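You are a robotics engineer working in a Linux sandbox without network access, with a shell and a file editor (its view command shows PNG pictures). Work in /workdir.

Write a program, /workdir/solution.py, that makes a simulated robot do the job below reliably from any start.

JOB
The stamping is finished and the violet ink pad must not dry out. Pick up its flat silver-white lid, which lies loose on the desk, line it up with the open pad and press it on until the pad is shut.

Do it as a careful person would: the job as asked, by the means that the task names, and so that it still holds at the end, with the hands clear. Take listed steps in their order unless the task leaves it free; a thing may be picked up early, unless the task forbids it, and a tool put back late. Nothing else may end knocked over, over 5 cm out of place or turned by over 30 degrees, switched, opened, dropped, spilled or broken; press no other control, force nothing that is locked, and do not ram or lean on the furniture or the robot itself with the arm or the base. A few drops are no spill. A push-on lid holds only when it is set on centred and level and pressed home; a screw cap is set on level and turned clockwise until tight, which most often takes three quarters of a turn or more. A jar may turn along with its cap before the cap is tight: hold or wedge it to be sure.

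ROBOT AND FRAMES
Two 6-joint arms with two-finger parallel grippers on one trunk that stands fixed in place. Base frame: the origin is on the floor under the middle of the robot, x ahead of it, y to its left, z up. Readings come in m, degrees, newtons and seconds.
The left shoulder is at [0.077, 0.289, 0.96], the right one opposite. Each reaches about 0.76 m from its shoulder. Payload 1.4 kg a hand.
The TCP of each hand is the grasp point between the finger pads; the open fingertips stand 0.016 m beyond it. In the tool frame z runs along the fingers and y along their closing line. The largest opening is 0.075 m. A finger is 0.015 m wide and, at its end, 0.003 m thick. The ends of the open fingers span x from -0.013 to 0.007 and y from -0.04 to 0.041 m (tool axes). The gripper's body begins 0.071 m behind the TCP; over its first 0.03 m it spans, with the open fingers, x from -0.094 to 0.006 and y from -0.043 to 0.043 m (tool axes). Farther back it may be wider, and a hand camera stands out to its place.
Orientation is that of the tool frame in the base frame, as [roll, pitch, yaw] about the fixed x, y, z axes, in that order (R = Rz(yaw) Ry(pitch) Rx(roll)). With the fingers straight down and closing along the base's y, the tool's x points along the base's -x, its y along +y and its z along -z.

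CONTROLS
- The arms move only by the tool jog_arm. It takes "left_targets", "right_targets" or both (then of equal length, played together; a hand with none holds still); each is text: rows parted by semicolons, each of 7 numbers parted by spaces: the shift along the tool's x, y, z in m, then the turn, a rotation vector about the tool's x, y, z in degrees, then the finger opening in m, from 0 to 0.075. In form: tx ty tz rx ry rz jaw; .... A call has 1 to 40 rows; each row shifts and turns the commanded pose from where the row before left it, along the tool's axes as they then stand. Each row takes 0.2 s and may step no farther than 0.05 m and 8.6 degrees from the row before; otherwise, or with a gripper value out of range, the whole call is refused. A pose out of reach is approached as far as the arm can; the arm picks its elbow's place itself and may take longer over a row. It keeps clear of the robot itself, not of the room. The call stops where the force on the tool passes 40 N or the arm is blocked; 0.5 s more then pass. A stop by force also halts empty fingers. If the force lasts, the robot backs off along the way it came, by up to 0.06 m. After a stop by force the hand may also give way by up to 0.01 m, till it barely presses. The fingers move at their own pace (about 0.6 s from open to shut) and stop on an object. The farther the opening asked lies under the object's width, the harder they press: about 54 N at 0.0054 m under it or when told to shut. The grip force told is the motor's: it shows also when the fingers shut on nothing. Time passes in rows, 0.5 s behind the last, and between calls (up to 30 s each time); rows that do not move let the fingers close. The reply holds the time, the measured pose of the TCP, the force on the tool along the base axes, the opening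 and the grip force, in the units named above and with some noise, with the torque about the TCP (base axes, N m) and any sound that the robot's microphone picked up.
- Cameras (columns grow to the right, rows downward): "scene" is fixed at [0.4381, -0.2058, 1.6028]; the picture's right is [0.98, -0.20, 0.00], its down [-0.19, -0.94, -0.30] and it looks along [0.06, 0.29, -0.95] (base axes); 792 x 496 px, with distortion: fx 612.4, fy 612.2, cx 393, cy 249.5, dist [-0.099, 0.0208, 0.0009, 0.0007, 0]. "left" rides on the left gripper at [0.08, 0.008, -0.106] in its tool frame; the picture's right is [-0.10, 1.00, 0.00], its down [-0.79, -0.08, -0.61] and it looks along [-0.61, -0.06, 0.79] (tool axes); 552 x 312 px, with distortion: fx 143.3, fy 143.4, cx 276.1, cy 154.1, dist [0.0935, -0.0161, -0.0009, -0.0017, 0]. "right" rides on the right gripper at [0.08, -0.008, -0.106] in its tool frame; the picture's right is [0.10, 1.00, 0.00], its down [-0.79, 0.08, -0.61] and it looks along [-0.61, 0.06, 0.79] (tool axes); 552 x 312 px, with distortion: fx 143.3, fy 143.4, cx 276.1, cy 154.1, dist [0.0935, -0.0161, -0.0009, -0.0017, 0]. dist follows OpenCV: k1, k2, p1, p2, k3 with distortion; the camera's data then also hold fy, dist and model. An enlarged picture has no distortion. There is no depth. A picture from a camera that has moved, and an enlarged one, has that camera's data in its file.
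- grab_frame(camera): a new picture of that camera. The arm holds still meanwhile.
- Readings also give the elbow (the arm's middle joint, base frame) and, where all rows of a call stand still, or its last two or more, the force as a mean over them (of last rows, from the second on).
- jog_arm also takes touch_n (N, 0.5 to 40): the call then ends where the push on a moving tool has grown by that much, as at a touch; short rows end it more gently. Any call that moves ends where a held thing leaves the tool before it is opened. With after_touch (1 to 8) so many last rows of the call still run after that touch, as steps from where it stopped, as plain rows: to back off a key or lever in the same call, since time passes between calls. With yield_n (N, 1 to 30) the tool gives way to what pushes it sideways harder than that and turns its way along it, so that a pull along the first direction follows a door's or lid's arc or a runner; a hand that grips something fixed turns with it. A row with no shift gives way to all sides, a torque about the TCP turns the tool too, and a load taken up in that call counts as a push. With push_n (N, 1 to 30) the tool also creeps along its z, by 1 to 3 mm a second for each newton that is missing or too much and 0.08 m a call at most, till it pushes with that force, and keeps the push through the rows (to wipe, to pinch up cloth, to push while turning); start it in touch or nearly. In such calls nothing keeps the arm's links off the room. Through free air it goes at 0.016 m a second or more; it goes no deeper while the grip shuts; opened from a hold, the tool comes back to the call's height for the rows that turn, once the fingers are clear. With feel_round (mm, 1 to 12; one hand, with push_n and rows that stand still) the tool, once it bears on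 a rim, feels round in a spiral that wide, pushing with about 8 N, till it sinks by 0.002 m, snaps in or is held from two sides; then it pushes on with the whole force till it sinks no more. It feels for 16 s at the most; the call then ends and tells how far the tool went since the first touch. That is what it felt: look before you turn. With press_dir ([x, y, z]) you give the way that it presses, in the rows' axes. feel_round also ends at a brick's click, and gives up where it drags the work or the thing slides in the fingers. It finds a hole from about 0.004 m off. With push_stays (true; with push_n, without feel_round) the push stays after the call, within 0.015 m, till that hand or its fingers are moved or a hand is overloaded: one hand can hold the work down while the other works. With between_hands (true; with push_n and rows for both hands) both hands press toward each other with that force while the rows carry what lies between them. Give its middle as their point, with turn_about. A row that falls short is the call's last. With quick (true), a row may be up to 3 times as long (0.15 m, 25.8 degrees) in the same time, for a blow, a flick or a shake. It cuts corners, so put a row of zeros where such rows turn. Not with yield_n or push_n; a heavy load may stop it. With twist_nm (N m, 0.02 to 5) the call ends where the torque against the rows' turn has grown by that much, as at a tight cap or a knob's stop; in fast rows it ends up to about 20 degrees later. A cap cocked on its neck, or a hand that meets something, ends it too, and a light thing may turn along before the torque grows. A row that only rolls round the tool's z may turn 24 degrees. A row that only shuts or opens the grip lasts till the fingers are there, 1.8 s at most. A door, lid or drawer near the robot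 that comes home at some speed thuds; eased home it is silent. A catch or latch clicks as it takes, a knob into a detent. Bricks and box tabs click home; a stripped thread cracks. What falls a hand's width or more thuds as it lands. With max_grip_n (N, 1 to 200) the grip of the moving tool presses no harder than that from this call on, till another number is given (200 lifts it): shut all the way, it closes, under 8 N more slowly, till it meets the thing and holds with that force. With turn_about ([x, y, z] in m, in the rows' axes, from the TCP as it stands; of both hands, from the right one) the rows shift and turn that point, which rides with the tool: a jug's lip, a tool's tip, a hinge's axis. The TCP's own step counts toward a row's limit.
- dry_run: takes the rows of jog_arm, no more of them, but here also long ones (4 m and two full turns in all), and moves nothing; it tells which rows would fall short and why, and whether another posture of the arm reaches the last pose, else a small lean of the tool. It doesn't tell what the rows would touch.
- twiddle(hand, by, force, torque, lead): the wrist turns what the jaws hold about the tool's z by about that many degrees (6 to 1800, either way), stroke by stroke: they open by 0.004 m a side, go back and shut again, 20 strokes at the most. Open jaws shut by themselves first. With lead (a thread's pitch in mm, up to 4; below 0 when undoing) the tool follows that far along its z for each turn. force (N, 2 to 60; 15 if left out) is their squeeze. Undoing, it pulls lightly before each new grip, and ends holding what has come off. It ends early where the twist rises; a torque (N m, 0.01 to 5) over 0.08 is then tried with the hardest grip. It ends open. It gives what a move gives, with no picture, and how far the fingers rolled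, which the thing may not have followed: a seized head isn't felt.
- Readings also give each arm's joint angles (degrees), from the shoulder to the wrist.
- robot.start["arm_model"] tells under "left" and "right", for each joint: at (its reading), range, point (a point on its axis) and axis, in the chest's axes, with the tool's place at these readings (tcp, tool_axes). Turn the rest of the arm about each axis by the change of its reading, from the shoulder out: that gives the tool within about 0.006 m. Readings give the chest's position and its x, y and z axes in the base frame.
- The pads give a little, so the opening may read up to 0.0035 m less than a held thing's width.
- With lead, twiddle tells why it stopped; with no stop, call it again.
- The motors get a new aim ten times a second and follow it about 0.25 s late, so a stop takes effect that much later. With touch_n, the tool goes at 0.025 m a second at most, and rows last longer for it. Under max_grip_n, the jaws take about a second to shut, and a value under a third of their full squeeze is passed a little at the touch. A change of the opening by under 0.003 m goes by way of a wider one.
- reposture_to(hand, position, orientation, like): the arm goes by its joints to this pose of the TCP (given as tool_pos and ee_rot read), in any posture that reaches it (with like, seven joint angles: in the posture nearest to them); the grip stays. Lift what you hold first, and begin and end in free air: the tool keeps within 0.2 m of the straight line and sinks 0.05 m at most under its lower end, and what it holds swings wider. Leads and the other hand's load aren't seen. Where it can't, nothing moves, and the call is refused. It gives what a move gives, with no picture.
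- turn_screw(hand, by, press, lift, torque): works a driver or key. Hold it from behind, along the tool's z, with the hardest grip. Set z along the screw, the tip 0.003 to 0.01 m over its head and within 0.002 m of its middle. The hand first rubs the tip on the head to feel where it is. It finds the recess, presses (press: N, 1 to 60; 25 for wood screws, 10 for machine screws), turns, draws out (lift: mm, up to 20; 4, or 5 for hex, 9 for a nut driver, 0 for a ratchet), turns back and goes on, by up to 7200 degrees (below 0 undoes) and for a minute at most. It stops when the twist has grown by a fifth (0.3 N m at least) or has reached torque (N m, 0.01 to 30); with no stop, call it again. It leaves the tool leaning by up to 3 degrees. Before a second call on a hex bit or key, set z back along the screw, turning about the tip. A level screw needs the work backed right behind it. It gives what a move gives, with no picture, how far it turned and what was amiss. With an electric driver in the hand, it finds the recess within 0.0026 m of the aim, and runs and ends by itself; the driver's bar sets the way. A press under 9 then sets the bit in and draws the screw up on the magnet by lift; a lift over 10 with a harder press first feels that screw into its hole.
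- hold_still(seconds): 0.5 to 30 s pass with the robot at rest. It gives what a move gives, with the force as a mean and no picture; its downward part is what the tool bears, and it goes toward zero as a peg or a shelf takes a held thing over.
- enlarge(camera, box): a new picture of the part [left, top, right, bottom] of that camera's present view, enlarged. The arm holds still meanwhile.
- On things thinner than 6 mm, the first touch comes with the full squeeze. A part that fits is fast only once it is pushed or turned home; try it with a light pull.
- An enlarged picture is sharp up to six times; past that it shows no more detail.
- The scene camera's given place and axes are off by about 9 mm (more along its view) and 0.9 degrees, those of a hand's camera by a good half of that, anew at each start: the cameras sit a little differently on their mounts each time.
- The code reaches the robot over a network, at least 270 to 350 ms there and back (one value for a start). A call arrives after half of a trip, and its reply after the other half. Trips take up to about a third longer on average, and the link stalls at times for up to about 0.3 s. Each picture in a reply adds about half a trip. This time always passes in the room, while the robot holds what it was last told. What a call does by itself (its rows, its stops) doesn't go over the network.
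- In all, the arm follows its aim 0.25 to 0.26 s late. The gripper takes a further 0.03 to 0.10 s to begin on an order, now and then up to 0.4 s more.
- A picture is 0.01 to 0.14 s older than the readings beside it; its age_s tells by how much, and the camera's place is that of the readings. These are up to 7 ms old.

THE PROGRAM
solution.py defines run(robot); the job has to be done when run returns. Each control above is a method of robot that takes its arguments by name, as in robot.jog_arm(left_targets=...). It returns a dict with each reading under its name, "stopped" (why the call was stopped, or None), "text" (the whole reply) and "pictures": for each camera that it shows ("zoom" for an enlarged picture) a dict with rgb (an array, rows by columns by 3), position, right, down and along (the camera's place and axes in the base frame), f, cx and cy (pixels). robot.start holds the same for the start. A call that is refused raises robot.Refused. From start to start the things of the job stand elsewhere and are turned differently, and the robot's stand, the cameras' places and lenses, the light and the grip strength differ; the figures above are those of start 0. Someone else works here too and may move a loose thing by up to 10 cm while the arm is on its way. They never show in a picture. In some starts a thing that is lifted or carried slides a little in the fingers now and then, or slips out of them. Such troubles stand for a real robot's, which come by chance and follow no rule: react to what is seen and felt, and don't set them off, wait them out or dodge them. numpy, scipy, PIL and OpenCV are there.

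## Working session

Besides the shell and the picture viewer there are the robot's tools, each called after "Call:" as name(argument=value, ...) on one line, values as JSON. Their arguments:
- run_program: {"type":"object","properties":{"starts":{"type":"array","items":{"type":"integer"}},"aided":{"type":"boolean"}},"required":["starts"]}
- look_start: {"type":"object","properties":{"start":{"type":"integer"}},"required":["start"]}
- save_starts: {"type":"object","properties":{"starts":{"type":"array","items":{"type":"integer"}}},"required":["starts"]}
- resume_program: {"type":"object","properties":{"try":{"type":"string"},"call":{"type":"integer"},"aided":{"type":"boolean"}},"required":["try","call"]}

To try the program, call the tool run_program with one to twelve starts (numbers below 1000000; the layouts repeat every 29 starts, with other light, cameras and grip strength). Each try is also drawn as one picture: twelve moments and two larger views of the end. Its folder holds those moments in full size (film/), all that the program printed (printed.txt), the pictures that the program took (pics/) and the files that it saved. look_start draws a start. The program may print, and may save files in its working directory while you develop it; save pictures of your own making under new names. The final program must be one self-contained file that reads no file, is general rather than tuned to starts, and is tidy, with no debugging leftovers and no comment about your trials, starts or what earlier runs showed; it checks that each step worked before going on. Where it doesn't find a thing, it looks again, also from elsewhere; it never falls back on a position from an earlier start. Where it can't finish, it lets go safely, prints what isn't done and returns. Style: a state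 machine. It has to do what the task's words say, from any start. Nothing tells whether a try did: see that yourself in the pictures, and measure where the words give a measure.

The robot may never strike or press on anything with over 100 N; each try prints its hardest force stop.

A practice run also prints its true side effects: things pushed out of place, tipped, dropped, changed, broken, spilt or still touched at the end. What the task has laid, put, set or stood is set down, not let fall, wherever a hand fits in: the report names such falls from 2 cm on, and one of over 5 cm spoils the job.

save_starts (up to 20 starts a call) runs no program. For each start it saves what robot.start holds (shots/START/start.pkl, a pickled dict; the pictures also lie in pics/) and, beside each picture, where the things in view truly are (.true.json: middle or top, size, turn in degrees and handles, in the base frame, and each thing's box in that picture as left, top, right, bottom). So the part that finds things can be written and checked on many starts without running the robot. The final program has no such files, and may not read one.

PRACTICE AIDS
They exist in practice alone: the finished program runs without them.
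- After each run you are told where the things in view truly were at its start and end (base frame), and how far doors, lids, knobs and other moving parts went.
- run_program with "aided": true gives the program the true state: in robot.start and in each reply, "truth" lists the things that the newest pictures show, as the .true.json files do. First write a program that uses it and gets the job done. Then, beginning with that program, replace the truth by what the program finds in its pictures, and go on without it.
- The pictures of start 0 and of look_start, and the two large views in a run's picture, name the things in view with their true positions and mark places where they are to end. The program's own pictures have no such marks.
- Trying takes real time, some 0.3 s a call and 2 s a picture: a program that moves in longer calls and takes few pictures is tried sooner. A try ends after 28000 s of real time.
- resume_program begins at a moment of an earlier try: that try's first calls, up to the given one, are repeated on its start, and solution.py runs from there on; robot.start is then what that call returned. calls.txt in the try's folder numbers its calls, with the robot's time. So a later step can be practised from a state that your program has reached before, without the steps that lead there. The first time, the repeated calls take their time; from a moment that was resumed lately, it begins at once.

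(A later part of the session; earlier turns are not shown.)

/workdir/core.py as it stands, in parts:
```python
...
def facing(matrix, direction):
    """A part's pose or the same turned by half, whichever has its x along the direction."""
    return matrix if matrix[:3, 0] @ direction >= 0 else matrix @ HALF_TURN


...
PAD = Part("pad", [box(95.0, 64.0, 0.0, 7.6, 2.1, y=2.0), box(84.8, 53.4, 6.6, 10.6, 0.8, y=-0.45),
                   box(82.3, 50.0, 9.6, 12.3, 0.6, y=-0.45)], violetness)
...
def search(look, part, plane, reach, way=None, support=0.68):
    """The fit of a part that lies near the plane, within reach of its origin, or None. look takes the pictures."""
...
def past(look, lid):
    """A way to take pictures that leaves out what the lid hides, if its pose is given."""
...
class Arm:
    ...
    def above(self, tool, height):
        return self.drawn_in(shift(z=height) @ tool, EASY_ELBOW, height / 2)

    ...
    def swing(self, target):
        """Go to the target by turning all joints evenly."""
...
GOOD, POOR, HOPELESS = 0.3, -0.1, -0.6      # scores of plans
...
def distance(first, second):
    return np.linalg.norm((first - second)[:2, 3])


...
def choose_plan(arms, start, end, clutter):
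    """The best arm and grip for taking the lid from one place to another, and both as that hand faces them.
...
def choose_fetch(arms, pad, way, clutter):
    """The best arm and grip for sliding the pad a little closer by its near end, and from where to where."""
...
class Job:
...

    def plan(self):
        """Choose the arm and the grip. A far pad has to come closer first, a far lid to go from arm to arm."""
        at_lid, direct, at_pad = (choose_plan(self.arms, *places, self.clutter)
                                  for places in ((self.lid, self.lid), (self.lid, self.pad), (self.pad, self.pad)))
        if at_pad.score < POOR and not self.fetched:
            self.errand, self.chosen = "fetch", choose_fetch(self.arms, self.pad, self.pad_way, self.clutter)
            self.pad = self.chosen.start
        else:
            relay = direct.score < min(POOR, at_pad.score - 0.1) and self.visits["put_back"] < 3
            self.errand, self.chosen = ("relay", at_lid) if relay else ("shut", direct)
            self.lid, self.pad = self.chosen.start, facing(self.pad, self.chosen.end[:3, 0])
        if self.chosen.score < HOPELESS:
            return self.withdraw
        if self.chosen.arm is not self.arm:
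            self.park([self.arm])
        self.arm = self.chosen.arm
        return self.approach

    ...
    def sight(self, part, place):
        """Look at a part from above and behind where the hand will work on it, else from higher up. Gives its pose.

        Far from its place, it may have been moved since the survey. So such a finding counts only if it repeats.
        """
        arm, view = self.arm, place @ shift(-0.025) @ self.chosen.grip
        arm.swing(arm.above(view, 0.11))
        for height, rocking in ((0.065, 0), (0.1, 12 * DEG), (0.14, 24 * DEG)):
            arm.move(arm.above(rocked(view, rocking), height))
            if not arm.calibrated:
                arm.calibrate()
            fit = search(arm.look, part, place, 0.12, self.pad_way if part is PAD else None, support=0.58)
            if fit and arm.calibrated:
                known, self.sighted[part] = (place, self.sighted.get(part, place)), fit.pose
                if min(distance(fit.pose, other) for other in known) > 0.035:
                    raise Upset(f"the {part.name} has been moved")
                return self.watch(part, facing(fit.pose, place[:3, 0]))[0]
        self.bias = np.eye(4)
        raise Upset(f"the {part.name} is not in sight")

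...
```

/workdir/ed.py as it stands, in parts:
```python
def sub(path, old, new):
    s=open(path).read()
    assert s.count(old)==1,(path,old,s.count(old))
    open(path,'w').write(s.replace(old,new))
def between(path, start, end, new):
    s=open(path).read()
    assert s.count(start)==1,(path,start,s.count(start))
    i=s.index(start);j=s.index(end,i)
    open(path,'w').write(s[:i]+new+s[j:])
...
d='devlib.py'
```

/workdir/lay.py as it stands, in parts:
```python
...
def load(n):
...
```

```bash
cd /workdir && cat src/a_geometry.py src/b_shapes.py src/c_vision.py
```

```text
"""Shut the violet ink pad: pick up its lid, line it up by camera, set it on and press it home.

The scene camera finds both parts roughly. All fine work is steered by the working hand's own
camera, which measures fingers, lid and pad against each other, so that the errors of the arm's
readings drop out. Lengths are in m and angles in radians unless a name says otherwise.
"""
from collections import Counter, namedtuple
from copy import copy
from itertools import product

import cv2
import numpy as np
from scipy.spatial.transform import Rotation

MM = 1e-3
DEG = np.pi / 180


# ---------------------------------------------------------------- poses (4 x 4 matrices)

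def pose(rotation=np.eye(3), position=(0, 0, 0)):
    matrix = np.eye(4)
    matrix[:3, :3], matrix[:3, 3] = rotation, position
    return matrix


def turn(vector):
    return Rotation.from_rotvec(vector).as_matrix()


def shift(x=0.0, y=0.0, z=0.0):
    return pose(position=(x, y, z))


def level(position, heading):
    return pose(turn([0, 0, heading]), position)


def inverse(matrix):
    return pose(matrix[:3, :3].T, -matrix[:3, :3].T @ matrix[:3, 3])


def apply(matrix, points):
    return np.asarray(points) @ matrix[:3, :3].T + matrix[:3, 3]


def step(vector):
    """The pose of a shift and a rotation vector, given as six numbers."""
    return pose(turn(vector[3:]), vector[:3])


def offset(first, second):
    """The six numbers that lead from one pose to another, in the axes of the first."""
    between = inverse(first) @ second
    return np.r_[between[:3, 3], Rotation.from_matrix(between[:3, :3]).as_rotvec()]


def heading_of(matrix):
    return np.arctan2(matrix[1, 0], matrix[0, 0])


def unit(vectors):
    return vectors / (np.linalg.norm(vectors, axis=-1, keepdims=True) + 1e-12)


def wrap(angle):
    return (angle + np.pi) % (2 * np.pi) - np.pi


HALF_TURN = level((0, 0, 0), np.pi)


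def facing(matrix, direction):
    """A part's pose or the same turned by half, whichever has its x along the direction."""
    return matrix if matrix[:3, 0] @ direction >= 0 else matrix @ HALF_TURN


# ---------------------------------------------------------------- shapes
# A part's frame has x along its length and z up, and lies on its underside: for the lid under
# the middle of its plate, for the pad under the middle of its tray, which is off the base's.

Box = namedtuple("Box", "middle half radius")
CORNERS = np.array([(x, y, z) for x in (-1, 1) for y in (-1, 1) for z in (-1, 1)])


def box(length, width, bottom, top, radius=0.0, x=0.0, y=0.0):
    """A box with rounded edges, given in mm."""
    return Box(np.array([x, y, (bottom + top) / 2]) * MM,
               np.array([length, width, top - bottom]) / 2 * MM, radius * MM)


class Part:
    """A rigid thing made of boxes, and the colour by which its top is known. A flat one shows only its outline."""

    def __init__(self, name, boxes, colour, flat=False):
        self.name, self.boxes, self.colour, self.flat = name, boxes, colour, flat

    def hulls(self):
        return [b.middle + CORNERS * b.half for b in self.boxes]

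    def corners(self, place):
        return apply(place, np.concatenate(self.hulls()))

    def edges(self, eye):
        """Points on the edges that show from the eye, the edges' directions and weights."""
        found = [self._edge(b, axis, np.roll([0, first, second], axis), eye)
                 for b in self.boxes for axis in range(3) for first in (-1, 1) for second in (-1, 1)]
        return [np.concatenate(column) for column in zip(*found)]

    def _edge(self, own, axis, side, eye):
        along = np.eye(3)[axis]
        reach = own.half[axis] - own.radius - 0.8 * MM
        count = int(np.clip(reach / MM, 0, 24)) if axis < 2 else int(max(reach, 0) / (0.6 * MM))
        points = own.middle + side * (own.half - own.radius) + np.outer(np.linspace(-reach, reach, count), along)
        faces = ((eye - points) * side > 0).sum(axis=1)
        grazing = np.cross(along, eye - points)
        grazing *= np.sign(grazing @ side)[:, None]
        points = points + own.radius * unit(np.where((faces == 2)[:, None], side, grazing))
        shown = faces == 1 if axis == 2 or self.flat else faces > 0
        for other in self.boxes:
            if other is not own:
                half = other.half - 0.3 * other.radius + 0.02 * MM
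                hits = (other.middle + np.array([-half, half]) - points[:, None]) / (eye - points)[:, None]
                enter, leave = hits.min(axis=1).max(axis=1), hits.max(axis=1).min(axis=1)
                shown &= (enter > leave) | (leave < 0) & (not self.flat)
        weights = np.where((faces == 2) & (own.radius > 0), 0.4, 1.0)
        return points[shown], np.tile(along, (shown.sum(), 1)), weights[shown]


def paleness(rgb):
    return np.log(rgb[..., 1:].min(axis=-1) + 12) - 0.7 * np.log(rgb[..., 0] + 12)


def violetness(rgb):
    return np.log((rgb[..., 2] + 12) / (rgb[..., 1] + 12))


TOP = 12 * MM
LID = Part("lid", [box(95.1, 60.0, 11.8, 12.0), box(94.4, 59.4, 4.5, 11.8),
                   box(2.0, 54.0, 0.2, 11.6, x=48.5, y=1.0), box(2.0, 54.0, 0.2, 11.6, x=-48.5, y=1.0)], paleness)
PAD = Part("pad", [box(95.0, 64.0, 0.0, 7.6, 2.1, y=2.0), box(84.8, 53.4, 6.6, 10.6, 0.8, y=-0.45),
                   box(82.3, 50.0, 9.6, 12.3, 0.6, y=-0.45)], violetness)
PAD_OUTLINE = Part("outline", PAD.boxes, violetness, flat=True)


class Fingers:
    """Both fingers at an opening, in the tool frame, by the outline that the hand camera sees."""

    OUTLINE = np.array([(-28.7, 0, -15), (-4.4, 0, 16), (7, 0, 16), (7, 2.6, 16), (7, 7.45, -10), (7, 13.9, -25)]) * MM

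    def __init__(self, opening):
        self.outlines = [(self.OUTLINE + [0, opening / 2, 0]) * [1, side, 1] for side in (-1, 1)]

    def hulls(self):
        return [hull for a, b, c, d, e, f in self.outlines
                for hull in (np.array([a, b, c, d, e]), np.array([a, e, e + 3.5 * (f - e), b + 2.5 * (a - b)]))]

    def edges(self, eye):
        points, directions = [], []
        for outline in self.outlines:
            for first, second in zip(outline[:4], outline[1:5]):
                count = int(np.clip(np.linalg.norm(second - first) / (0.6 * MM), 5, 20))
                points.append(first + np.outer(np.linspace(0.12, 0.88, count), second - first))
                directions.append(np.tile(unit(second - first), (count, 1)))
        points = np.concatenate(points)
        return points, np.concatenate(directions), np.ones(len(points))


# ---------------------------------------------------------------- vision

Fit = namedtuple("Fit", "pose support count score way", defaults=[None])


def best(fits):
    return max(fits, key=lambda fit: fit.score)


def spread(sideways, height, tilt, yaw):
    """The covariance of a part's pose, in its own axes."""
    return np.diag(np.square([sideways, sideways, height, tilt, tilt, yaw]))


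class Picture:
    """A picture with its camera's pose in the base frame. It finds parts by their colour and edges."""

    def __init__(self, data):
        axes = Rotation.from_matrix(np.c_[data["right"], data["down"], data["along"]]).as_matrix()
        self.pose = pose(axes, data["position"])
        self.focal = np.array([data["f"], data.get("fy", data["f"])])
        self.centre = np.array([data["cx"], data["cy"]])
        self.distortion = data.get("dist")
        self.rgb = cv2.GaussianBlur(np.asarray(data["rgb"], np.float32), (0, 0), 0.8)
        self.free = np.ones(self.rgb.shape[:2], np.float32)

    def project(self, points):
        local = apply(inverse(self.pose), points)
        flat = np.clip(local[..., :2] / np.maximum(local[..., 2:], MM), -2, 2)
        if self.distortion is not None:
            k1, k2, p1, p2 = self.distortion[:4]
            radius = np.square(flat).sum(axis=-1, keepdims=True)
            flat = (flat * (1 + k1 * radius + k2 * radius ** 2 + 2 * (flat @ [p2, p1])[..., None])
                    + radius * np.array([p2, p1]))
        return self.centre + self.focal * flat

    @staticmethod
    def sample(image, pixels):
        grid = pixels.astype(np.float32).reshape(len(pixels), -1, 2)
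        values = cv2.remap(image, grid, None, cv2.INTER_LINEAR, borderMode=cv2.BORDER_CONSTANT)
        return values.reshape(pixels.shape[:-1] + image.shape[2:])

    def cover(self, shape, place, margin):
        """Leave what the shape hides, and a margin in pixels, out of all later searches."""
        for hull in shape.hulls():
            outline = cv2.convexHull(np.round(self.project(apply(place, hull))).astype(np.int32))
            cv2.fillConvexPoly(self.free, outline, 0.0)
            cv2.polylines(self.free, [outline], True, 0.0, 2 * margin + 1)

    def candidates(self, part, plane, reach, count=3):
        """Poses on a plane, within reach of its origin, where a patch of the part's size and colour lies."""
        cell = 2 * MM
        ticks = np.arange(-reach, reach, cell)
        pixels = self.project(apply(plane, np.stack(np.meshgrid(ticks, ticks, [TOP], indexing="ij"), -1)[:, :, 0]))
        seen = self.sample(self.free, pixels)
        colour = part.colour(self.sample(self.rgb, pixels)) * seen
        x, y = np.meshgrid(*2 * [np.arange(-34, 35) * cell], indexing="ij")
        headings = np.arange(-90, 90, 6) * DEG
        scores = []
        for heading in headings:
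            u, v = x * np.cos(heading) + y * np.sin(heading), y * np.cos(heading) - x * np.sin(heading)
            lengthwise, crosswise = abs(u) < 43 * MM, abs(v) < 26 * MM
            zones = [lengthwise & crosswise]
            zones += [crosswise & (abs(s * u - 54 * MM) < 5 * MM) for s in (-1, 1)]
            zones += [lengthwise & (abs(s * v - 37 * MM) < 5 * MM) for s in (-1, 1)]
            kernels = [(zone / zone.sum()).astype(np.float32) for zone in zones]
            shares = np.array([cv2.filter2D(seen, -1, k, borderType=cv2.BORDER_CONSTANT) for k in kernels])
            means = np.array([cv2.filter2D(colour, -1, k, borderType=cv2.BORDER_CONSTANT) for k in kernels])
            means /= np.maximum(shares, 0.01)
            contrast = np.where(shares[1:] > 0.12, means[0] - means[1:], 0.1)
            scores.append((shares[0] > 0.15) * (np.tanh(contrast / 0.6).mean(axis=0) + 0.5 * contrast.min(axis=0)))
        peak, which = np.max(scores, axis=0), np.argmax(scores, axis=0)
        found = []
        while len(found) < count and peak.max() > 0.25:
            i, j = np.unravel_index(peak.argmax(), peak.shape)
            found.append(plane @ level((ticks[i], ticks[j], 0), headings[which[i, j]]))
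            peak[np.hypot(*np.meshgrid(ticks - ticks[i], ticks - ticks[j], indexing="ij")) < 0.04] = 0
        return found

    def violet(self, place):
        """Whether most of what shows of a part's top at this place is violet."""
        pixels = self.project(apply(place, list(product(np.arange(-40, 41, 4) * MM, np.arange(-24, 25, 4) * MM, [TOP]))))
        seen = self.sample(self.free, pixels)
        return (violetness(self.sample(self.rgb, pixels)) > 0.35) @ seen > 0.6 * seen.sum()

    def clutter(self, plane, reach):
        """Places on the desk where something else than bare wood shows, by a sharp change of hue."""
        ticks = np.arange(-reach, reach, 2 * MM)
        places = apply(plane, np.stack(np.meshgrid(ticks, ticks, [0.02], indexing="ij"), -1)[:, :, 0])
        pixels = self.project(places)
        shade = np.log(self.sample(self.rgb, pixels) + 12)
        sharp = cv2.morphologyEx(shade[..., 2] - shade[..., 0], cv2.MORPH_GRADIENT, np.ones((3, 3))) > 0.13
        dark = np.uint8(shade[..., 0] < np.percentile(shade[..., 0], 70) - 0.55)
        _, regions = cv2.connectedComponents(cv2.erode(dark, np.ones((9, 9))))
        off_desk = cv2.dilate(np.uint8(np.isin(regions, regions[0]) & (regions > 0)), np.ones((21, 21))) > 0
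        return places[sharp & ~off_desk & (self.sample(self.free, pixels) > 0.99)][::4]

    def fit(self, shape, guess, covariance):
        """The pose near the guess at which the shape's edges match the picture's best."""
        return best(self._refine(shape, start, guess, covariance) for start in self._search(shape, guess, covariance))

    def locate(self, part, guess, covariance, way=None):
        """Fit a part whose own x points this way, or either way. Gives the fit faced as the guess is."""
        fits = []
        for start in (guess, guess @ HALF_TURN) if way is None else [facing(guess, way)]:
            axes = np.kron(np.eye(2), (inverse(guess) @ start)[:3, :3])
            near = start, axes.T @ covariance @ axes
            fits.append(self._fit_pad(*near) if part is PAD else self.fit(part, *near))
        fit = best(fits)
        return fit._replace(pose=facing(fit.pose, guess[:3, 0]), way=fit.pose[:3, 0])

    def _fit_pad(self, guess, covariance):
        """The pad's parallel edges are easily mixed up. So fit its violet outline first, and the rest from there."""
        tinted = copy(self)
        tinted.rgb = cv2.merge(3 * [200 * np.clip(violetness(self.rgb), -0.05, 0.35) + 180])
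        outline = tinted.fit(PAD_OUTLINE, guess, covariance)
        outline = best([outline, tinted._refine(PAD_OUTLINE, outline.pose, guess, covariance, (24, 12, 6, 3, 1.5, 1))])
        fit = self._refine(PAD, outline.pose, outline.pose, covariance / 16)
        return Fit(fit.pose, (outline.support + fit.support) / 2, outline.count, outline.score + fit.score)

    def _edges(self, shape, place):
        """The shape's edge points: own coordinates, pixels, normals, weights, and motion along the normals."""
        points, directions, weights = shape.edges(apply(inverse(place), self.pose[:3, 3]))
        pixels = self.project(apply(place, points))
        tangents = unit(self.project(apply(place, points + 0.1 * MM * directions)) - pixels)
        normals = tangents[:, ::-1] * [-1, 1]
        moved = np.array([self.project(apply(place @ step(1e-5 * axis), points)) for axis in np.eye(6)])
        return points, pixels, normals, weights, ((moved - pixels) * normals).sum(axis=-1).T / 1e-5

    def _responses(self):
        """How surely an edge lies at each pixel, for eight directions of its normal."""
        smooth = cv2.GaussianBlur(self.rgb, (0, 0), 1.0)
        across, down = (cv2.Sobel(smooth, -1, dx, 1 - dx) / 8 for dx in (1, 0))
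        brightness = cv2.blur(smooth.mean(axis=2), (7, 7)) + 25
        slopes = [np.linalg.norm(across * np.cos(a) + down * np.sin(a), axis=2) / brightness
                  for a in np.arange(8) * np.pi / 8]
        steepest = np.max(slopes, axis=0) + 1e-6
        return [((s / steepest) ** 6 * s ** 2 / (s ** 2 + 0.04 ** 2) * self.free).astype(np.float32) for s in slopes]

    def _search(self, shape, guess, covariance, count=4):
        """A few good starting poses, from a random search that narrows down step by step."""
        points, pixels, normals, weights, motion = (column[::2] for column in self._edges(shape, guess))
        weights = weights / max(weights @ self.sample(self.free, pixels), 10)
        sectors = np.round(np.arctan2(normals[:, 1], normals[:, 0]) / (np.pi / 8)).astype(int) % 8
        prior, stiffness = np.linalg.inv(covariance), motion.T @ motion / len(motion)
        responses, random = self._responses(), np.random.default_rng(0)
        tries = random.multivariate_normal(np.zeros(6), covariance, 5000)
        tries[0] = 0
        for blur in (8, 4, 2):
            moved = points @ turn(tries[:, 3:]).transpose(0, 2, 1) + tries[:, None, :3]
            pixels = self.project(apply(guess, moved))
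            scores = -0.002 * np.einsum("ni,ij,nj->n", tries, prior, tries)
            for sector in np.unique(sectors):
                wide = cv2.dilate(responses[sector], np.ones((blur + 1, blur + 1), np.uint8))
                wide = cv2.GaussianBlur(wide, (0, 0), blur / 2) + 0.3 * (1 - self.free)
                chosen = sectors == sector
                scores += self.sample(wide, pixels[:, chosen]) @ weights[chosen]
            leaders = tries[np.argsort(-scores)[:100]]
            jitter = np.linalg.inv(stiffness / (0.35 * blur) ** 2 + 2 * prior)
            tries = np.r_[leaders, np.repeat(leaders, 30, axis=0) + random.multivariate_normal(np.zeros(6), jitter, 3000)]
        starts = []
        for leader in leaders:
            if len(starts) < count and all((leader - s) @ stiffness @ (leader - s) > 4 for s in starts):
                starts.append(leader)
        return [guess @ step(s) for s in starts]

    def _nearest_edges(self, pixels, normals, reach):
        """For each point the distance along its normal to the likeliest edge, its sureness, and whether it shows."""
        distances = np.arange(-2 * reach - 1, 2 * reach + 1.01, 0.25)
        grid = (pixels[:, None, None] + distances[:, None, None] * normals[:, None, None]
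                + np.arange(-4, 5)[:, None] * (normals[:, ::-1] * [1, -1])[:, None, None])
        free = self.sample(self.free, grid).min(axis=2) > 0.99
        shown = free[:, abs(distances) < 7].all(axis=1)
        profiles = self.sample(self.rgb, grid).mean(axis=2)
        slopes = np.linalg.norm(profiles[:, 6:] - profiles[:, :-6], axis=2) / 1.5
        slopes /= profiles.mean(axis=(1, 2))[:, None] + 25
        sure = slopes ** 2 / (slopes ** 2 + 0.04 ** 2)
        peaks = (slopes[:, 1:-1] >= slopes[:, :-2]) & (slopes[:, 1:-1] > slopes[:, 2:])
        sure, distances = sure[:, 1:-1] * peaks * free[:, :-8] * free[:, 8:], distances[4:-4]
        chosen = (sure * np.exp(-0.5 * (distances / reach) ** 2)).argmax(axis=1)
        return distances[chosen], sure[np.arange(len(chosen)), chosen] * shown, shown

    def _refine(self, shape, place, guess, covariance, reaches=(3, 2, 1.5, 1)):
        """Pull the shape's edges onto the picture's."""
        prior = np.linalg.inv(covariance)
        for reach in reaches:
            _, pixels, normals, weights, motion = self._edges(shape, place)
            distances, sure, shown = self._nearest_edges(pixels, normals, reach)
            strayed, change = offset(guess, place), np.zeros(6)
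            for _ in range(6):
                misses = distances - motion @ change
                trust = 0.3 * weights * sure / (1 + (misses / (0.6 * reach)) ** 2) ** 2
                change = np.linalg.solve((motion.T * trust) @ motion + prior,
                                         (motion.T * trust) @ distances - prior @ strayed)
            place = place @ step(change)
        matched = weights @ (sure * np.exp(-0.5 * (misses / 0.9) ** 2))
        total = weights @ shown
        strayed = offset(guess, place)
        return Fit(place, matched / max(total, 1.0), total, matched - 0.3 * total - 0.3 * strayed @ prior @ strayed)


class Camera:
    """One of the robot's cameras. Its lens is an earlier picture, which holds its pose and tells where things show."""

    def __init__(self, robot, name):
        self.robot, self.name, self.lens = robot, name, Picture(robot.start["pictures"][name])

    def look(self, points=None, border=12):
        """A new picture, enlarged round the points if some are given."""
        if points is None:
            data = self.robot.grab_frame(camera=self.name)["pictures"][self.name]
        else:
            pixels, size = self.lens.project(points), np.array(self.lens.free.shape[::-1])
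            low = np.clip(pixels.min(axis=0) - border, 0, size - 40)
            high = np.clip(pixels.max(axis=0) + border, low + 40, size)
            data = self.robot.enlarge(camera=self.name, box=[int(value) for value in (*low, *high)])["pictures"]["zoom"]
        picture = Picture(data)
        picture.pose = self.lens.pose
        return picture


def search(look, part, plane, reach, way=None, support=0.68):
    """The fit of a part that lies near the plane, within reach of its origin, or None. look takes the pictures."""
    def doubt(guess, sideways, yaw):
        depth = np.r_[unit(apply(inverse(guess), whole.pose[:3, 3])) * 12 * MM, 0, 0, 0]
        return spread(sideways, 2 * MM, 2 * DEG, yaw) + np.outer(depth, depth)

    whole = look()
    rough = [whole.locate(part, guess, doubt(guess, 10 * MM, 4 * DEG), way)
             for guess in [plane, *whole.candidates(part, plane, reach)]]
    rough = [fit for fit in rough if whole.violet(fit.pose) == (part is PAD)]
    for guess, *_ in sorted(rough, key=lambda fit: -fit.score)[:3]:
        fit = look(part.corners(guess)).locate(part, guess, doubt(guess, 3 * MM, 3 * DEG), way)
        if fit.support > support and fit.count > 25:
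            return fit
    return None


def past(look, lid):
    """A way to take pictures that leaves out what the lid hides, if its pose is given."""
    def covered(points=None):
        picture = look(points)
        if lid is not None:
            picture.cover(LID, lid, 3)
        return picture
    return covered
```

```bash
cd /workdir && cat src/d_kinematics.py src/e_arm.py src/f_plan.py; cat devlib.py; cat build.py; cat ed.py; cat tl.sh
```

```text
# ---------------------------------------------------------------- kinematics

JOINTS = [0, 1, 3, 4, 5, 6]


def rotation_about(point, axis, angle):
    rotation = turn(axis * angle)
    return pose(rotation, point - rotation @ point)


class Linkage:
    """One arm's joints: a turntable, three parallel hinges, and a wrist whose last two axes cross."""

    def __init__(self, start, side):
        model = start["arm_model"][side]
        chest = pose(np.transpose(start["chest axes"]), start["chest position"])
        self.limits = np.radians(model["range"])[JOINTS]
        self.zero = np.radians(model["at"])[JOINTS]
        self.points = apply(chest, np.array(model["point"])[JOINTS])
        self.axes = unit(np.array(model["axis"])[JOINTS] @ chest[:3, :3].T)
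        tool = chest @ pose(np.transpose(model["tool_axes"]), model["tcp"])
        self.tool = pose(Rotation.from_matrix(tool[:3, :3]).as_matrix(), tool[:3, 3])
        square = np.radians([0, 0, 90, 0, 90, 0])
        self.points, self.axes, self.tool = self.chain(square)
        self.zero = square
        self.wrist = self.points[5] + self.axes[5] * ((self.points[4] - self.points[5]) @ self.axes[5])

    def chain(self, angles):
        """The joints' points and axes and the tool's pose at these angles."""
        moved, points, axes = np.eye(4), [], []
        for point, axis, change in zip(self.points, self.axes, angles - self.zero):
            points.append(apply(moved, point))
            axes.append(moved[:3, :3] @ axis)
            moved = moved @ rotation_about(point, axis, change)
        return np.array(points), np.array(axes), moved @ self.tool

    def pose_at(self, angles):
        return self.chain(angles)[2]

    def angles_for(self, tool):
        """The elbow-up joint angles for a tool pose, and their least room to a limit (below 0: out of reach)."""
        moved = tool @ inverse(self.tool)
        wrist = apply(moved, self.wrist) - self.points[0]
        bearing = np.arctan2(wrist[1], wrist[0])
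        pitch, yaw, roll = Rotation.from_matrix(turn([0, 0, -bearing]) @ moved[:3, :3]).as_euler("YZX")
        shoulder, elbow, hinge, cross = (complex(p[2], p[0]) for p in np.r_[self.points[1:4], [self.wrist]] - self.points[0])
        upper, fore = elbow - shoulder, hinge - elbow
        span = complex(wrist[2], np.hypot(wrist[0], wrist[1])) - (cross - hinge) * np.exp(1j * pitch) - shoulder
        cosine = (abs(span) ** 2 - abs(upper) ** 2 - abs(fore) ** 2) / (2 * abs(upper) * abs(fore))
        bend = np.arccos(np.clip(cosine, -1, 1))
        second = bend - np.angle(fore / upper)
        first = np.angle(span / (upper + fore * np.exp(1j * second)))
        signs = np.sign(self.axes[range(6), [2, 1, 1, 1, 2, 0]])
        angles = self.zero + signs * np.array([bearing, first, second, wrap(pitch - first - second), yaw, roll])
        straightness = bend if cosine < 1 else 1 - cosine
        return angles, min((angles - self.limits[:, 0]).min(), (self.limits[:, 1] - angles).min(), straightness - 12 * DEG)


# ---------------------------------------------------------------- arm

WIDE = 0.075
DOWN = np.array([0, 0, -1.0])
TIP = shift(7 * MM, 0, 16 * MM)
ROW_UNITS = np.array([MM, MM, MM, DEG, DEG, DEG])
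SLACK = np.array([1.4, 0, 2.0, 1.5, 1.7, 1.4]) * DEG     # how far to turn each joint until it surely follows
BEARING = np.array([0, 1, 1, 1, 0, 0], bool)     # the joints that sag under the arm's weight
PLAY = 4 * MM       # about how far friction lets the hand stand above or below its aim
STIFFNESS = np.array([80, 80, 80, 10, 10, 10])    # of the joints, in N m per radian
STRAIGHT_ELBOW, EASY_ELBOW = 25 * DEG, 42 * DEG


def leaning(tilt, along=0.0, height=0.0):
    """The tool's pose with its fingers leaning toward x and their lowest corner at this place."""
    return pose(turn([0, np.pi - tilt, 0]), (along, 0, height)) @ inverse(TIP)


def rocked(tool, angle):
    """The tool's pose, turned about the fingertips so that it leans less by this angle."""
    return tool @ TIP @ pose(turn([0, angle, 0])) @ inverse(TIP)


class Upset(Exception):
    """A move was stopped, or a part is no longer where the hand had it."""


class Arm:
    """An arm with its hand and camera. It keeps track of the aim, which the soft joints trail."""

    def __init__(self, robot, side):
        self.robot, self.side = robot, side
        self.linkage, self.camera = Linkage(robot.start, side), Camera(robot, side)
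        self.snapped = self.calibrated = False
        self._read(robot.start)
        self.aim, self.opening = self.tool, WIDE
        self.trail, self.sense = np.zeros(6), np.array([-1, 1, 1, -1, -1, -1])
        self.mount = inverse(self.tool) @ self.camera.lens.pose

    def _read(self, reply):
        rotation = Rotation.from_euler("xyz", reply[self.side + "_ee_rot"], degrees=True)
        self.tool = pose(rotation.as_matrix(), reply[self.side + "_tool_pos"])
        self.gap, self.squeeze = reply[self.side + "_finger_gap"], reply[self.side + "_grip_force"]
        self.force = np.array(reply[self.side + "_force"])
        self.snapped |= "snap" in str(reply.get("heard"))

    def angles(self, tool):
        return self.linkage.angles_for(tool)[0]

    def room(self, tool):
        return self.linkage.angles_for(tool)[1]

    def inward(self, place):
        """The level direction from a place to the shoulder."""
        return unit((self.linkage.points[0] - place[:3, 3]) * [1, 1, 0])

    def drawn_in(self, tool, elbow=STRAIGHT_ELBOW, most=0.2):
        """The pose, drawn toward the shoulder until the elbow is bent this much: a straight arm steers badly."""
        for _ in range(int(most / (0.5 * MM))):
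            if self.angles(tool)[2] >= elbow:
                break
            tool = shift(*self.inward(tool) * 0.5 * MM) @ tool
        return tool

    def above(self, tool, height):
        return self.drawn_in(shift(z=height) @ tool, EASY_ELBOW, height / 2)

    def follow(self, aims, **options):
        """Lead the aim through these poses, a row each. What a row loses by rounding goes into the next."""
        for first in range(0, len(aims), 40):
            aim, rows = self.aim, []
            for target in aims[first:first + 40]:
                row = np.round(offset(aim, self.drawn_in(target)) / ROW_UNITS, 1)
                aim = aim @ step(row * ROW_UNITS)
                rows.append(" ".join(f"{value:.4f}" for value in (*row[:3] * MM, *row[3:], self.opening)))
            reply = self.robot.jog_arm(**{self.side + "_targets": ";".join(rows)}, **options)
            self._read(reply)
            self.aim = self.tool if reply["stopped"] else aim
            if reply["stopped"]:
                raise Upset(reply["stopped"])

    def move(self, *targets, pace=0.025):
        """Go through the targets on straight lines, by at most pace a row."""
        aims = [self.aim]
        for target in targets:
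            start, way = aims[-1], offset(aims[-1], target)
            count = int(max(np.linalg.norm(way[:3]) / pace, np.linalg.norm(way[3:]) / (6 * DEG))) + 1
            aims += [start @ step(way * (i + 1) / count) for i in range(count)]
        self.follow(aims[1:])

    def swing(self, target):
        """Go to the target by turning all joints evenly."""
        start, end = self.angles(self.aim), self.angles(target)
        for count in range(1, 200):
            aims = [self.linkage.pose_at(angles) for angles in np.linspace(start, end, count + 1)]
            ways = np.array([offset(a, b) for a, b in zip(aims, aims[1:])])
            if np.linalg.norm(ways[:, :3], axis=1).max() < 0.03 and np.linalg.norm(ways[:, 3:], axis=1).max() < 6 * DEG:
                break
        self.move(*aims[1:], pace=0.04)

    def settle(self, target, slope=DOWN):
        """Come down a slope on the target with the slack of all joints taken up, and learn how far they trail."""
        angles, above = (self.angles(self.drawn_in(shift(*slope * -back) @ target)) for back in (0, 0.024))
        halfway = (above + angles) / 2
        slack = np.maximum(SLACK - abs(halfway - above), 0)
        reverse = np.where(self.sense * (angles - above) < -0.2 * DEG, -1, 1)
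        self.sense, self.trail = self.sense * reverse, self.trail * np.where(BEARING, 1, reverse)
        aside = above - self.sense * slack
        way = [above, aside, *np.linspace(aside, halfway, 4), *np.linspace(halfway, angles, 5)[1:]]
        self.move(*(self.linkage.pose_at(stage + self.trail) for stage in way))
        self.trail = np.clip(self.trail + 0.6 * (angles - self.angles(self.tool)), -2 * DEG, 2 * DEG)

    def press(self, direction, force, rocking):
        """Push with what the fingers hold, rock it about their tips by these angles, and ease off again.

        Each joint's aim leads by its share of the force, so that the push has no sideways part.
        """
        angles = self.angles(self.aim)
        points, axes, _ = self.linkage.chain(angles)
        lead = np.cross(axes, (self.tool @ TIP)[:3, 3] - points) @ direction * force / STIFFNESS
        ramp = np.linspace(angles, angles + lead, 8)
        full = [self.angles(self.drawn_in(rocked(self.aim, angle))) + lead for angle in rocking]
        self.move(*(self.linkage.pose_at(stage) for stage in (*ramp[1:], *full, *ramp[::-1])))

    def rise(self, height):
        """Go up by about this much."""
        self.move(self.above(self.aim, self.tool[2, 3] - self.aim[2, 3] + height + 2 * PLAY), pace=0.008)

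    def set_fingers(self, opening, **options):
        """Open or shut the fingers after a descent. The aim eases up meanwhile, or the hand would sink on."""
        self.opening = opening
        self.follow([shift(z=PLAY) @ self.aim] * 3, **options)

    def look(self, points=None):
        """A picture from the hand's camera, without the fingers, enlarged round the points if some are given."""
        self.camera.lens.pose = self.tool @ self.mount
        picture = self.camera.look(points)
        picture.cover(Fingers(self.gap), self.tool, 5)
        return picture

    def calibrate(self):
        """Find from the open fingers' outline where the camera truly sits."""
        fingers, self.camera.lens.pose = Fingers(self.gap), self.tool @ self.mount
        picture = self.camera.look(apply(self.tool, np.concatenate(fingers.outlines)), 20)
        fit = picture.fit(fingers, self.tool, spread(5 * MM, 5 * MM, 0.5 * DEG, 0.5 * DEG))
        if fit.support > 0.6:
            self.mount, self.calibrated = inverse(fit.pose) @ picture.pose, True


# ---------------------------------------------------------------- planning

Plan = namedtuple("Plan", "arm grip start end score")
GOOD, POOR, HOPELESS = 0.3, -0.1, -0.6      # scores of plans
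GRIP_HEIGHT = 8.2 * MM      # lower fingertips would land on the pad's ledge
END = 47.5 * MM     # from the middle of the lid to the inside of its end walls
SHUT = 4.5 * MM     # how far the shut lid's frame lies above the pad's


def inclined(x, y, z, pitch=0.0):
    """The lid's pose in the pad's frame, shifted by this much at its near wall and with its far end raised."""
    return shift(x - END, y, z) @ pose(turn([0, -pitch, 0])) @ shift(END)


def distance(first, second):
    return np.linalg.norm((first - second)[:2, 3])


def crowding(clutter, place, length, width):
    """From 0 to 1, how surely something else stands on the desk under a rectangle round this place."""
    inside = (abs(apply(inverse(place), clutter)[:, :2]) < [length / 2, width / 2]).all(axis=1)
    return min(inside.sum() / 8, 1)


def camera_risk(arm, place, grip, clutter):
    """What it costs a plan that the hand's camera comes low over clutter."""
    camera = (grip @ arm.mount)[:3, 3]
    risk = 20 * crowding(clutter, place @ pose(position=camera), 0.1, 0.1) * max(0.075 - camera[2], 0)
    return risk if risk < 0.4 else np.inf


def worth(arm, place, grip, clutter):
    """How well a grip suits a place, by the room that the joints have there and a little beyond."""
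    beyond = shift(z=0.06) @ shift(*arm.inward(place) * -0.012) @ place
    return min(arm.room(place @ grip), arm.room(beyond @ grip), 28 * DEG) - camera_risk(arm, place, grip, clutter)


def choose_plan(arms, start, end, clutter):
    """The best arm and grip for taking the lid from one place to another, and both as that hand faces them.

    Leaning fingers reach farther and let the camera see under the lid, but they bring the camera down.
    A grip near the lid's end reaches farther too, but presses unevenly.
    """
    plans = []
    for arm, tilt, along in product(arms, np.arange(15, 43, 3) * DEG, (-5 * MM, -18 * MM, -30 * MM)):
        grip = leaning(tilt, along, GRIP_HEIGHT)
        for first, last in product((start, start @ HALF_TURN), (end, end @ HALF_TURN)):
            score = (min(worth(arm, place, grip, clutter) for place in (first, last)) + 5 * along
                     - 0.4 * abs(tilt - 30 * DEG) - 0.02 * abs(wrap(heading_of(last) - heading_of(first))))
            plans.append(Plan(arm, grip, first, last, score))
    return best(plans)


def choose_fetch(arms, pad, way, clutter):
    """The best arm and grip for sliding the pad a little closer by its near end, and from where to where."""
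    plans = []
    for arm, tilt, start in product(arms, np.arange(24, 51) * DEG, (pad, pad @ HALF_TURN)):
        grip = shift(y=np.sign(start[:3, 0] @ way) * PAD.boxes[0].middle[1]) @ leaning(tilt, -41 * MM, 2.5 * MM)
        x, y, _ = apply(inverse(start), arm.linkage.points[0])
        twist = np.clip(np.arctan2(-y, -x), -20 * DEG, 20 * DEG)
        end = shift(*arm.inward(start) * 0.045) @ start @ level((0, 0, 0), twist)
        risk = max(camera_risk(arm, place, grip, clutter) for place in (start, end))
        plans.append(Plan(arm, grip, start, end, min(arm.room(start @ grip), 14 * DEG) - 0.3 * tilt - risk))
    return best(plans)


def choose_views(arm, pad, grip, clutter):
    """Where to hold the lid, in the pad's frame, so that the camera sees the pad: under it, then beside it."""
    def cost(view):
        return (crowding(clutter, pad @ view, 0.13, 0.11) + 8 * max(15 * DEG - arm.room(pad @ view @ grip), 0)
                - 4 * view[0, 3])

    groups = [[shift(x, 0, 0.042) for x in (0.012, 0)]]
    groups += [[shift(x, y, 0.046) for x in (0, -0.03, -0.06)] for y in (-0.08, 0.08)]
    above, *beside = (min(group, key=cost) for group in groups)
    return [above] + [view for view in sorted(beside, key=cost) if arm.room(pad @ view @ grip) > 0]


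def choose_spot(hands, home, pad, clutter):
    """A free place for the lid near its first one. It has to suit each of these arms and grips, the first most."""
    def cost(place):
        worths = np.clip([worth(arm, place, grip, clutter) for arm, grip in hands], -20 * DEG, 20 * DEG)
        return (distance(place, home) + 0.03 * abs(heading_of(place)) + crowding(clutter, place, 0.14, 0.12)
                - worths[0] - worths.sum())

    front = np.clip(pad[0, 3], home[0, 3] - 0.06, home[0, 3])
    spots = [level((front + x, home[1, 3] + y, pad[2, 3]), heading) for x, y, heading
             in product(np.arange(6) * 0.03, np.arange(-5, 4) * 0.03, np.arange(-60, 61, 20) * DEG)]
    return min((spot for spot in spots if distance(spot, pad) > 0.125), key=cost)


# ======== dev ========
import pickle,time,sys
np.set_printoptions(precision=1,suppress=True,linewidth=200)
def six(T): return np.r_[T[:3,3]*1e3,Rotation.from_matrix(T[:3,:3]).as_euler('xyz',degrees=True)].round(1)
def sixd(v): return np.r_[v[:3]*1e3,np.degrees(v[3:])].round(1)
def fm(v): return '['+' '.join('%.1f'%x for x in v)+']'
def draw(pic,items,s=1.5,txt='',flip=True):
    im=(255*np.clip(pic.rgb[:,:,::-1]/max(150,np.percentile(pic.rgb,99)),0,1)**0.5).astype(np.uint8)
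    im[cv2.morphologyEx(pic.free,cv2.MORPH_GRADIENT,np.ones((2,2)))>0]=(0,160,0)
    im=cv2.resize(im,None,fx=s,fy=s,interpolation=cv2.INTER_CUBIC)
    for sh,T,*col in items:
        for u in pic._edges(sh,T)[1]:
            if abs(u).max()<3000: cv2.circle(im,tuple(np.round((u*s+(s-1)/2)*16).astype(int).tolist()),18,col[0] if col else (0,0,255),-1,cv2.LINE_AA,4)
    if flip: im=im[::-1,::-1].copy()
    cv2.putText(im,txt,(5,50),0,0.8,(0,255,255),2)
    return im
class D: n=0;job=None;state='';truth=None;log=[];out=open('log.txt','w',buffering=1);time=0;states=[];pic=None;items=[]
def say(*a): print(*a,file=D.out)
def tr():
    return ' '.join('%s(%d %d %d y%d t%d)'%(t['name'][:3],*np.round(np.array(t['centre'])*1e3),t['yaw']+90,t['tilt']) for t in (D.truth or []) if 'violet' in t['name'])
_locate=Picture.locate
def _llocate(self,shape,guess,*a,**k):
    f=_locate(self,shape,guess,*a,**k)
    if self.distortion is not None: return f
    if D.pic is not self: D.n+=1;D.pic=self;D.items=[]
    D.items.append((shape,facing(f.pose,f.way),(0,255,255) if shape is PAD else (0,0,255)))
    cv2.imwrite('d%03d.jpg'%D.n,draw(self,D.items,txt='%d %s'%(D.n,D.state)),[1,80])
    j=D.job;x=''
    if (shape is LID or j.errand=='fetch') and j.chosen is not None: x='tip '+fm(six(inverse(f.pose)@j.arm.tool@TIP)[[0,1,2,4]])
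    if shape is PAD and j.held is not None: x='WALL '+fm(sixd(offset(f.pose@shift(-END),j.lid@shift(-END))))+' T'+fm(rel()[0])
    say('  ',D.n,shape.name,fm(six(f.pose)),'s%.2f n%d'%(f.support,f.count),x,tr() if j.held is None else '')
    return f
Picture.locate=_llocate
_cal=Arm.calibrate
def _lcal(self):
    m=self.mount;_cal(self);say('   CAL',self.calibrated,fm(six(inverse(m)@self.mount)))
Arm.calibrate=_lcal
class Spy:
    def __init__(s,r): s.r=r;s.start=r.start;s.Refused=r.Refused
    def __getattr__(s,k):
        def call(**kw):
            try: o=getattr(s.r,k)(**kw)
            except s.r.Refused as e: say('   REFUSED',k,e);print('REFUSED',e);raise
            if o.get('truth'): D.truth=o['truth']
            D.time=o.get('time',D.time)
            if o.get('heard'): say('   HEARD',k,o['heard']);D.states.append('<%s>'%o['heard'])
            if o.get('stopped'): say('   STOPPED',o['stopped']);D.states.append('<stop:%s>'%o['stopped'][:60])
            return o
        return call
def _wrap(name):
    f=getattr(Job,name)
    def g(self):
        D.state=name;say(name.upper(),'t=%.0f'%D.time);D.states.append(name)
        try: r=f(self)
        except Upset as e: say('   UPSET',e);D.states.append('<%s>'%str(e)[:30]);raise
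        if name=='plan':
            c=self.chosen;t='%s %s t%.0f a%.0f h%.0f s%.2f'%(self.errand,c.arm.side,six(c.grip@TIP)[4],six(c.grip@TIP)[0],heading_of(c.end)/DEG,c.score);say('   PLAN',t);D.states.append('(%s)'%t)
        return r
    g.__name__=name;setattr(Job,name,g)
for _n in 'survey plan fetch approach grasp carry align seat release press inspect put_back recover withdraw'.split():
    if hasattr(Job,_n): _wrap(_n)
def rel():
    T={t['name']:t for t in D.truth or []}
    try: p=T['violet ink pad'];q=T['lid of the violet ink pad']
    except KeyError: return np.full(4,np.nan),np.full(2,np.nan)
    h=np.radians(p['yaw']+90);P=facing(level(p['centre'],h)@shift(y=-0.0023),D.job.pad[:3,0])
    return np.r_[apply(inverse(P),q['centre'])*1e3,q['tilt']],np.array(p['centre'][:2])*1e3
D.row=[]
def note(t):
    j=D.job;r,p=rel()
    D.row.append(t+fm(sixd(offset(j.pad,j.arm.tool@j.held))[[0,1,2,3,4,5] if t=='hov' else [0,1,2,4]])+' T'+fm(r)+' F%.0f p%.0f'%(j.arm.force[2],np.linalg.norm(p-D.p0)))
Job.mark=lambda self,t:note(t)
_press=Arm.press
def _lpress(self,*a):
    if D.row[-1][:4]!='fail':note('lev')
    _press(self,*a);note('SNAP' if self.snapped else 'fail')
Arm.press=_lpress
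_seat=Job.seat
def seat(self):
    D.p0=rel()[1];D.row=['tip%.1f'%six(inverse(self.held)@TIP)[2]];note('hov')
    try: return _seat(self)
    finally: say('TRIAL',' | '.join(D.row))
Job.seat=seat
_settle=Arm.settle
def _lsettle(self,*a):
    _settle(self,*a);say('      trail',fm(self.trail/DEG),'sense',self.sense,'arr',fm(sixd(offset(a[0]@D.job.held,self.tool@D.job.held))[:3]) if D.job.held is not None else '')
Arm.settle=_lsettle
_set=Arm.set_fingers
def _lset(self,*a,**k):
    _set(self,*a,**k);say('   FINGERS gap %.1f room %.0f F'%(self.gap*1e3,self.room(self.tool)/DEG),fm(self.force))
Arm.set_fingers=_lset
def run(robot):
    D.job=Job(Spy(robot))
    try: D.job.run()
    finally: print(' '.join(D.states).replace('carry align seat','CAS').replace('approach grasp','AG').replace('survey plan','SP'),'t=%.0f'%D.time)
import glob,sys
src=''.join(open(f).read() for f in sorted(glob.glob('src/*.py')))
open('core.py','w').write(src)
extra=''.join(open(f).read() for f in sys.argv[1:])
open('solution.py','w').write(src+extra)
def sub(path, old, new):
    s=open(path).read()
    assert s.count(old)==1,(path,old,s.count(old))
    open(path,'w').write(s.replace(old,new))
def between(path, start, end, new):
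    s=open(path).read()
    assert s.count(start)==1,(path,start,s.count(start))
    i=s.index(start);j=s.index(end,i)
    open(path,'w').write(s[:i]+new+s[j:])
a,b,c,k,e,f,g=['src/%s.py'%n for n in 'a_geometry b_shapes c_vision d_kinematics e_arm f_plan g_job'.split()]
d='devlib.py'
for d in runs/$1_start*; do echo $d $(grep PLAN\  $d/log.txt | tail -1) hovers $(grep -c WALL $d/log.txt); grep TRIAL $d/log.txt | sed 's/TRIAL //' | cut -c1-520; done
```

```bash
cd /workdir && cp -r src mine/src_030 && python3 - <<'EOF'
from ed import *
between(g,'    def plan(self):','        if self.chosen.score < HOPELESS:','''    def plan(self):
        """Choose the arm and the grip.

        A far pad has to come closer first. The lid is first laid elsewhere if it has to go from arm to arm,
        or if it lies loose on the pad and hides it.
        """
        at_lid, direct, at_pad = (choose_plan(self.arms, *places, self.clutter)
                                  for places in ((self.lid, self.lid), (self.lid, self.pad), (self.pad, self.pad)))
        hidden = distance(self.lid, self.pad) < 0.07
        if at_pad.score < POOR and not self.fetched and not hidden:
            self.errand, self.chosen = "fetch", choose_fetch(self.arms, self.pad, self.pad_way, self.clutter)
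            self.pad = self.chosen.start
        else:
            far = direct.score < min(POOR, at_pad.score - 0.1) and self.visits["put_back"] < 3
            self.errand, self.chosen = ("relay", at_lid) if far or hidden else ("shut", direct)
            self.lid, self.pad = self.chosen.start, facing(self.pad, self.chosen.end[:3, 0])
''')
sub(g,'''        arm.swing(arm.above(view, 0.11))
        for height, rocking''','''        look, way = (past(arm.look, self.lid), self.pad_way) if part is PAD else (arm.look, None)
        arm.swing(arm.above(view, 0.11))
        for height, rocking''')
sub(g,'''search(arm.look, part, place, 0.12, self.pad_way if part is PAD else None, support=0.58)''','''search(look, part, place, 0.12, way, support=0.58)''')
EOF
python3 - <<'EOF'
import pickle,numpy as np,glob
for s in range(0,40):
    try: d=pickle.load(open(f'/workdir/shots/{s}/start.pkl','rb'))
    except Exception as e: print(s,e); continue
    print(s,d['left_tool_pos'],d['right_tool_pos'])
EOF
ls runs | tail -30; cat lay.py | head -30
```

```text
0 [0.315, 0.1091, 0.9852] [0.2895, -0.1642, 0.9984]
1 [0.3675, 0.2194, 0.9293] [0.3158, -0.1031, 0.9292]
2 [0.356, 0.1698, 0.9294] [0.304, -0.1359, 0.9706]
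3 [0.3366, 0.2094, 0.951] [0.3148, -0.1119, 0.983]
4 [0.3543, 0.1744, 0.9297] [0.2972, -0.1487, 1.0161]
5 [0.3716, 0.1325, 0.929] [0.3636, -0.1515, 0.9291]
6 [0.361, 0.1611, 0.9541] [0.3593, -0.1613, 0.9292]
7 [0.3024, 0.1399, 1.0156] [0.3171, -0.1013, 0.9652]
8 [0.3513, 0.1786, 0.9295] [0.2564, -0.0947, 1.0113]
9 [0.3518, 0.1787, 0.9652] [0.3176, -0.0944, 0.93]
10 [0.2959, 0.1522, 0.9707] [0.3125, -0.1133, 0.9612]
11 [0.2956, 0.1518, 1.0163] [0.2604, -0.0815, 1.0133]
12 [0.2933, 0.1596, 1.0109] [0.305, -0.1353, 0.9715]
13 [0.351, 0.1804, 0.9651] [0.3177, -0.0977, 0.9294]
14 [0.3007, 0.1445, 0.9762] [0.3633, -0.1537, 0.9295]
15 [0.2993, 0.1467, 0.9841] [0.3026, -0.1396, 0.9693]
16 [0.2773, 0.1848, 1.0124] [0.3164, -0.0975, 0.9299]
17 [0.3609, 0.1599, 0.93] [0.3091, -0.1274, 0.9636]
18 [0.3631, 0.1531, 0.9295] [0.3188, -0.0966, 0.9295]
19 [0.3554, 0.1702, 0.9293] [0.3073, -0.1299, 1.0076]
20 [0.3451, 0.1935, 0.9514] [0.3009, -0.1445, 0.9968]
21 [0.3103, 0.1248, 0.9507] [0.3132, -0.1136, 0.9913]
22 [0.3365, 0.2075, 0.9289] [0.301, -0.1409, 1.0008]
23 [0.3174, 0.1028, 0.9706] [0.2876, -0.1696, 0.9851]
24 [0.3092, 0.1268, 0.9758] [0.3459, -0.1904, 0.9291]
25 [0.3541, 0.1761, 0.9295] [0.3132, -0.1146, 0.9941]
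26 [0.3375, 0.2045, 0.9715] [0.3197, -0.0914, 0.9297]
27 [0.2571, 0.0934, 1.0067] [0.3112, -0.1164, 0.9933]
28 [0.3368, 0.2015, 0.9785] [0.2702, -0.4494, 0.9977]
29 [0.3649, 0.1531, 0.9299] [0.3467, -0.1879, 0.9291]
30 [0.3068, 0.1244, 0.9708] [0.3606, -0.1563, 0.9291]
31 [0.2834, 0.1753, 1.0033] [0.319, -0.088, 0.9543]
32 [0.2975, 0.1492, 1.0124] [0.3179, -0.1035, 0.9528]
33 [0.3176, 0.1019, 0.9856] [0.3023, -0.1396, 0.9836]
34 [0.3645, 0.1559, 0.9514] [0.3923, -0.2145, 0.9288]
35 [0.3022, 0.1429, 0.982] [0.3564, -0.1676, 0.9293]
36 [0.3129, 0.1143, 0.9865] [0.3347, -0.5133, 0.9305]
37 [0.3107, 0.1188, 0.9999] [0.3181, -0.0993, 0.9296]
38 [0.3875, 0.2421, 0.9293] [0.2638, -0.0594, 0.9556]
39 [0.3569, 0.1672, 0.9289] [0.2544, -0.0965, 1.0087]
026_start38
026_start44
026_start46
026_start55
027_start0
027_start13
027_start15
027_start18
027_start19
027_start21
027_start22
027_start26
027_start27
027_start3
027_start4
027_start7
028_start7
029_start7
030_start1
030_start13
030_start2
030_start21
030_start22
030_start23
030_start3
030_start5
030_start6
030_start7
030_start8
030_start9
import pickle,json,numpy as np
from core import *
np.set_printoptions(precision=1,suppress=True,linewidth=200)
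class R:
    def __init__(s,st): s.start=st
def load(n):
    st=pickle.load(open(f'shots/{n}/start.pkl','rb'));T={}
    for c in ('scene','left','right'):
        j=json.load(open(f'shots/{n}/pics/000_{c}.true.json'))
        for t in (j if isinstance(j,list) else j['things']): T[t['name']]=t
    def P(t): return level((*t['centre'][:2],0.76),np.radians(t['yaw']+90))
    lid=P(T['lid of the violet ink pad']) if 'lid of the violet ink pad' in T else None
    pad=P(T['violet ink pad']) if 'violet ink pad' in T else None
    cl=[]
    if lid is not None:
        for dx,dy in ((.023,-.203),(.058,-.195),(.091,-.189)):
            for a in np.arange(0,6.28,.3): cl.append([lid[0,3]+dx+.014*np.cos(a),lid[1,3]+dy+.014*np.sin(a),.78])
    return st,[Arm(R(st),s) for s in ('left','right')],lid,pad,np.array(cl)
```

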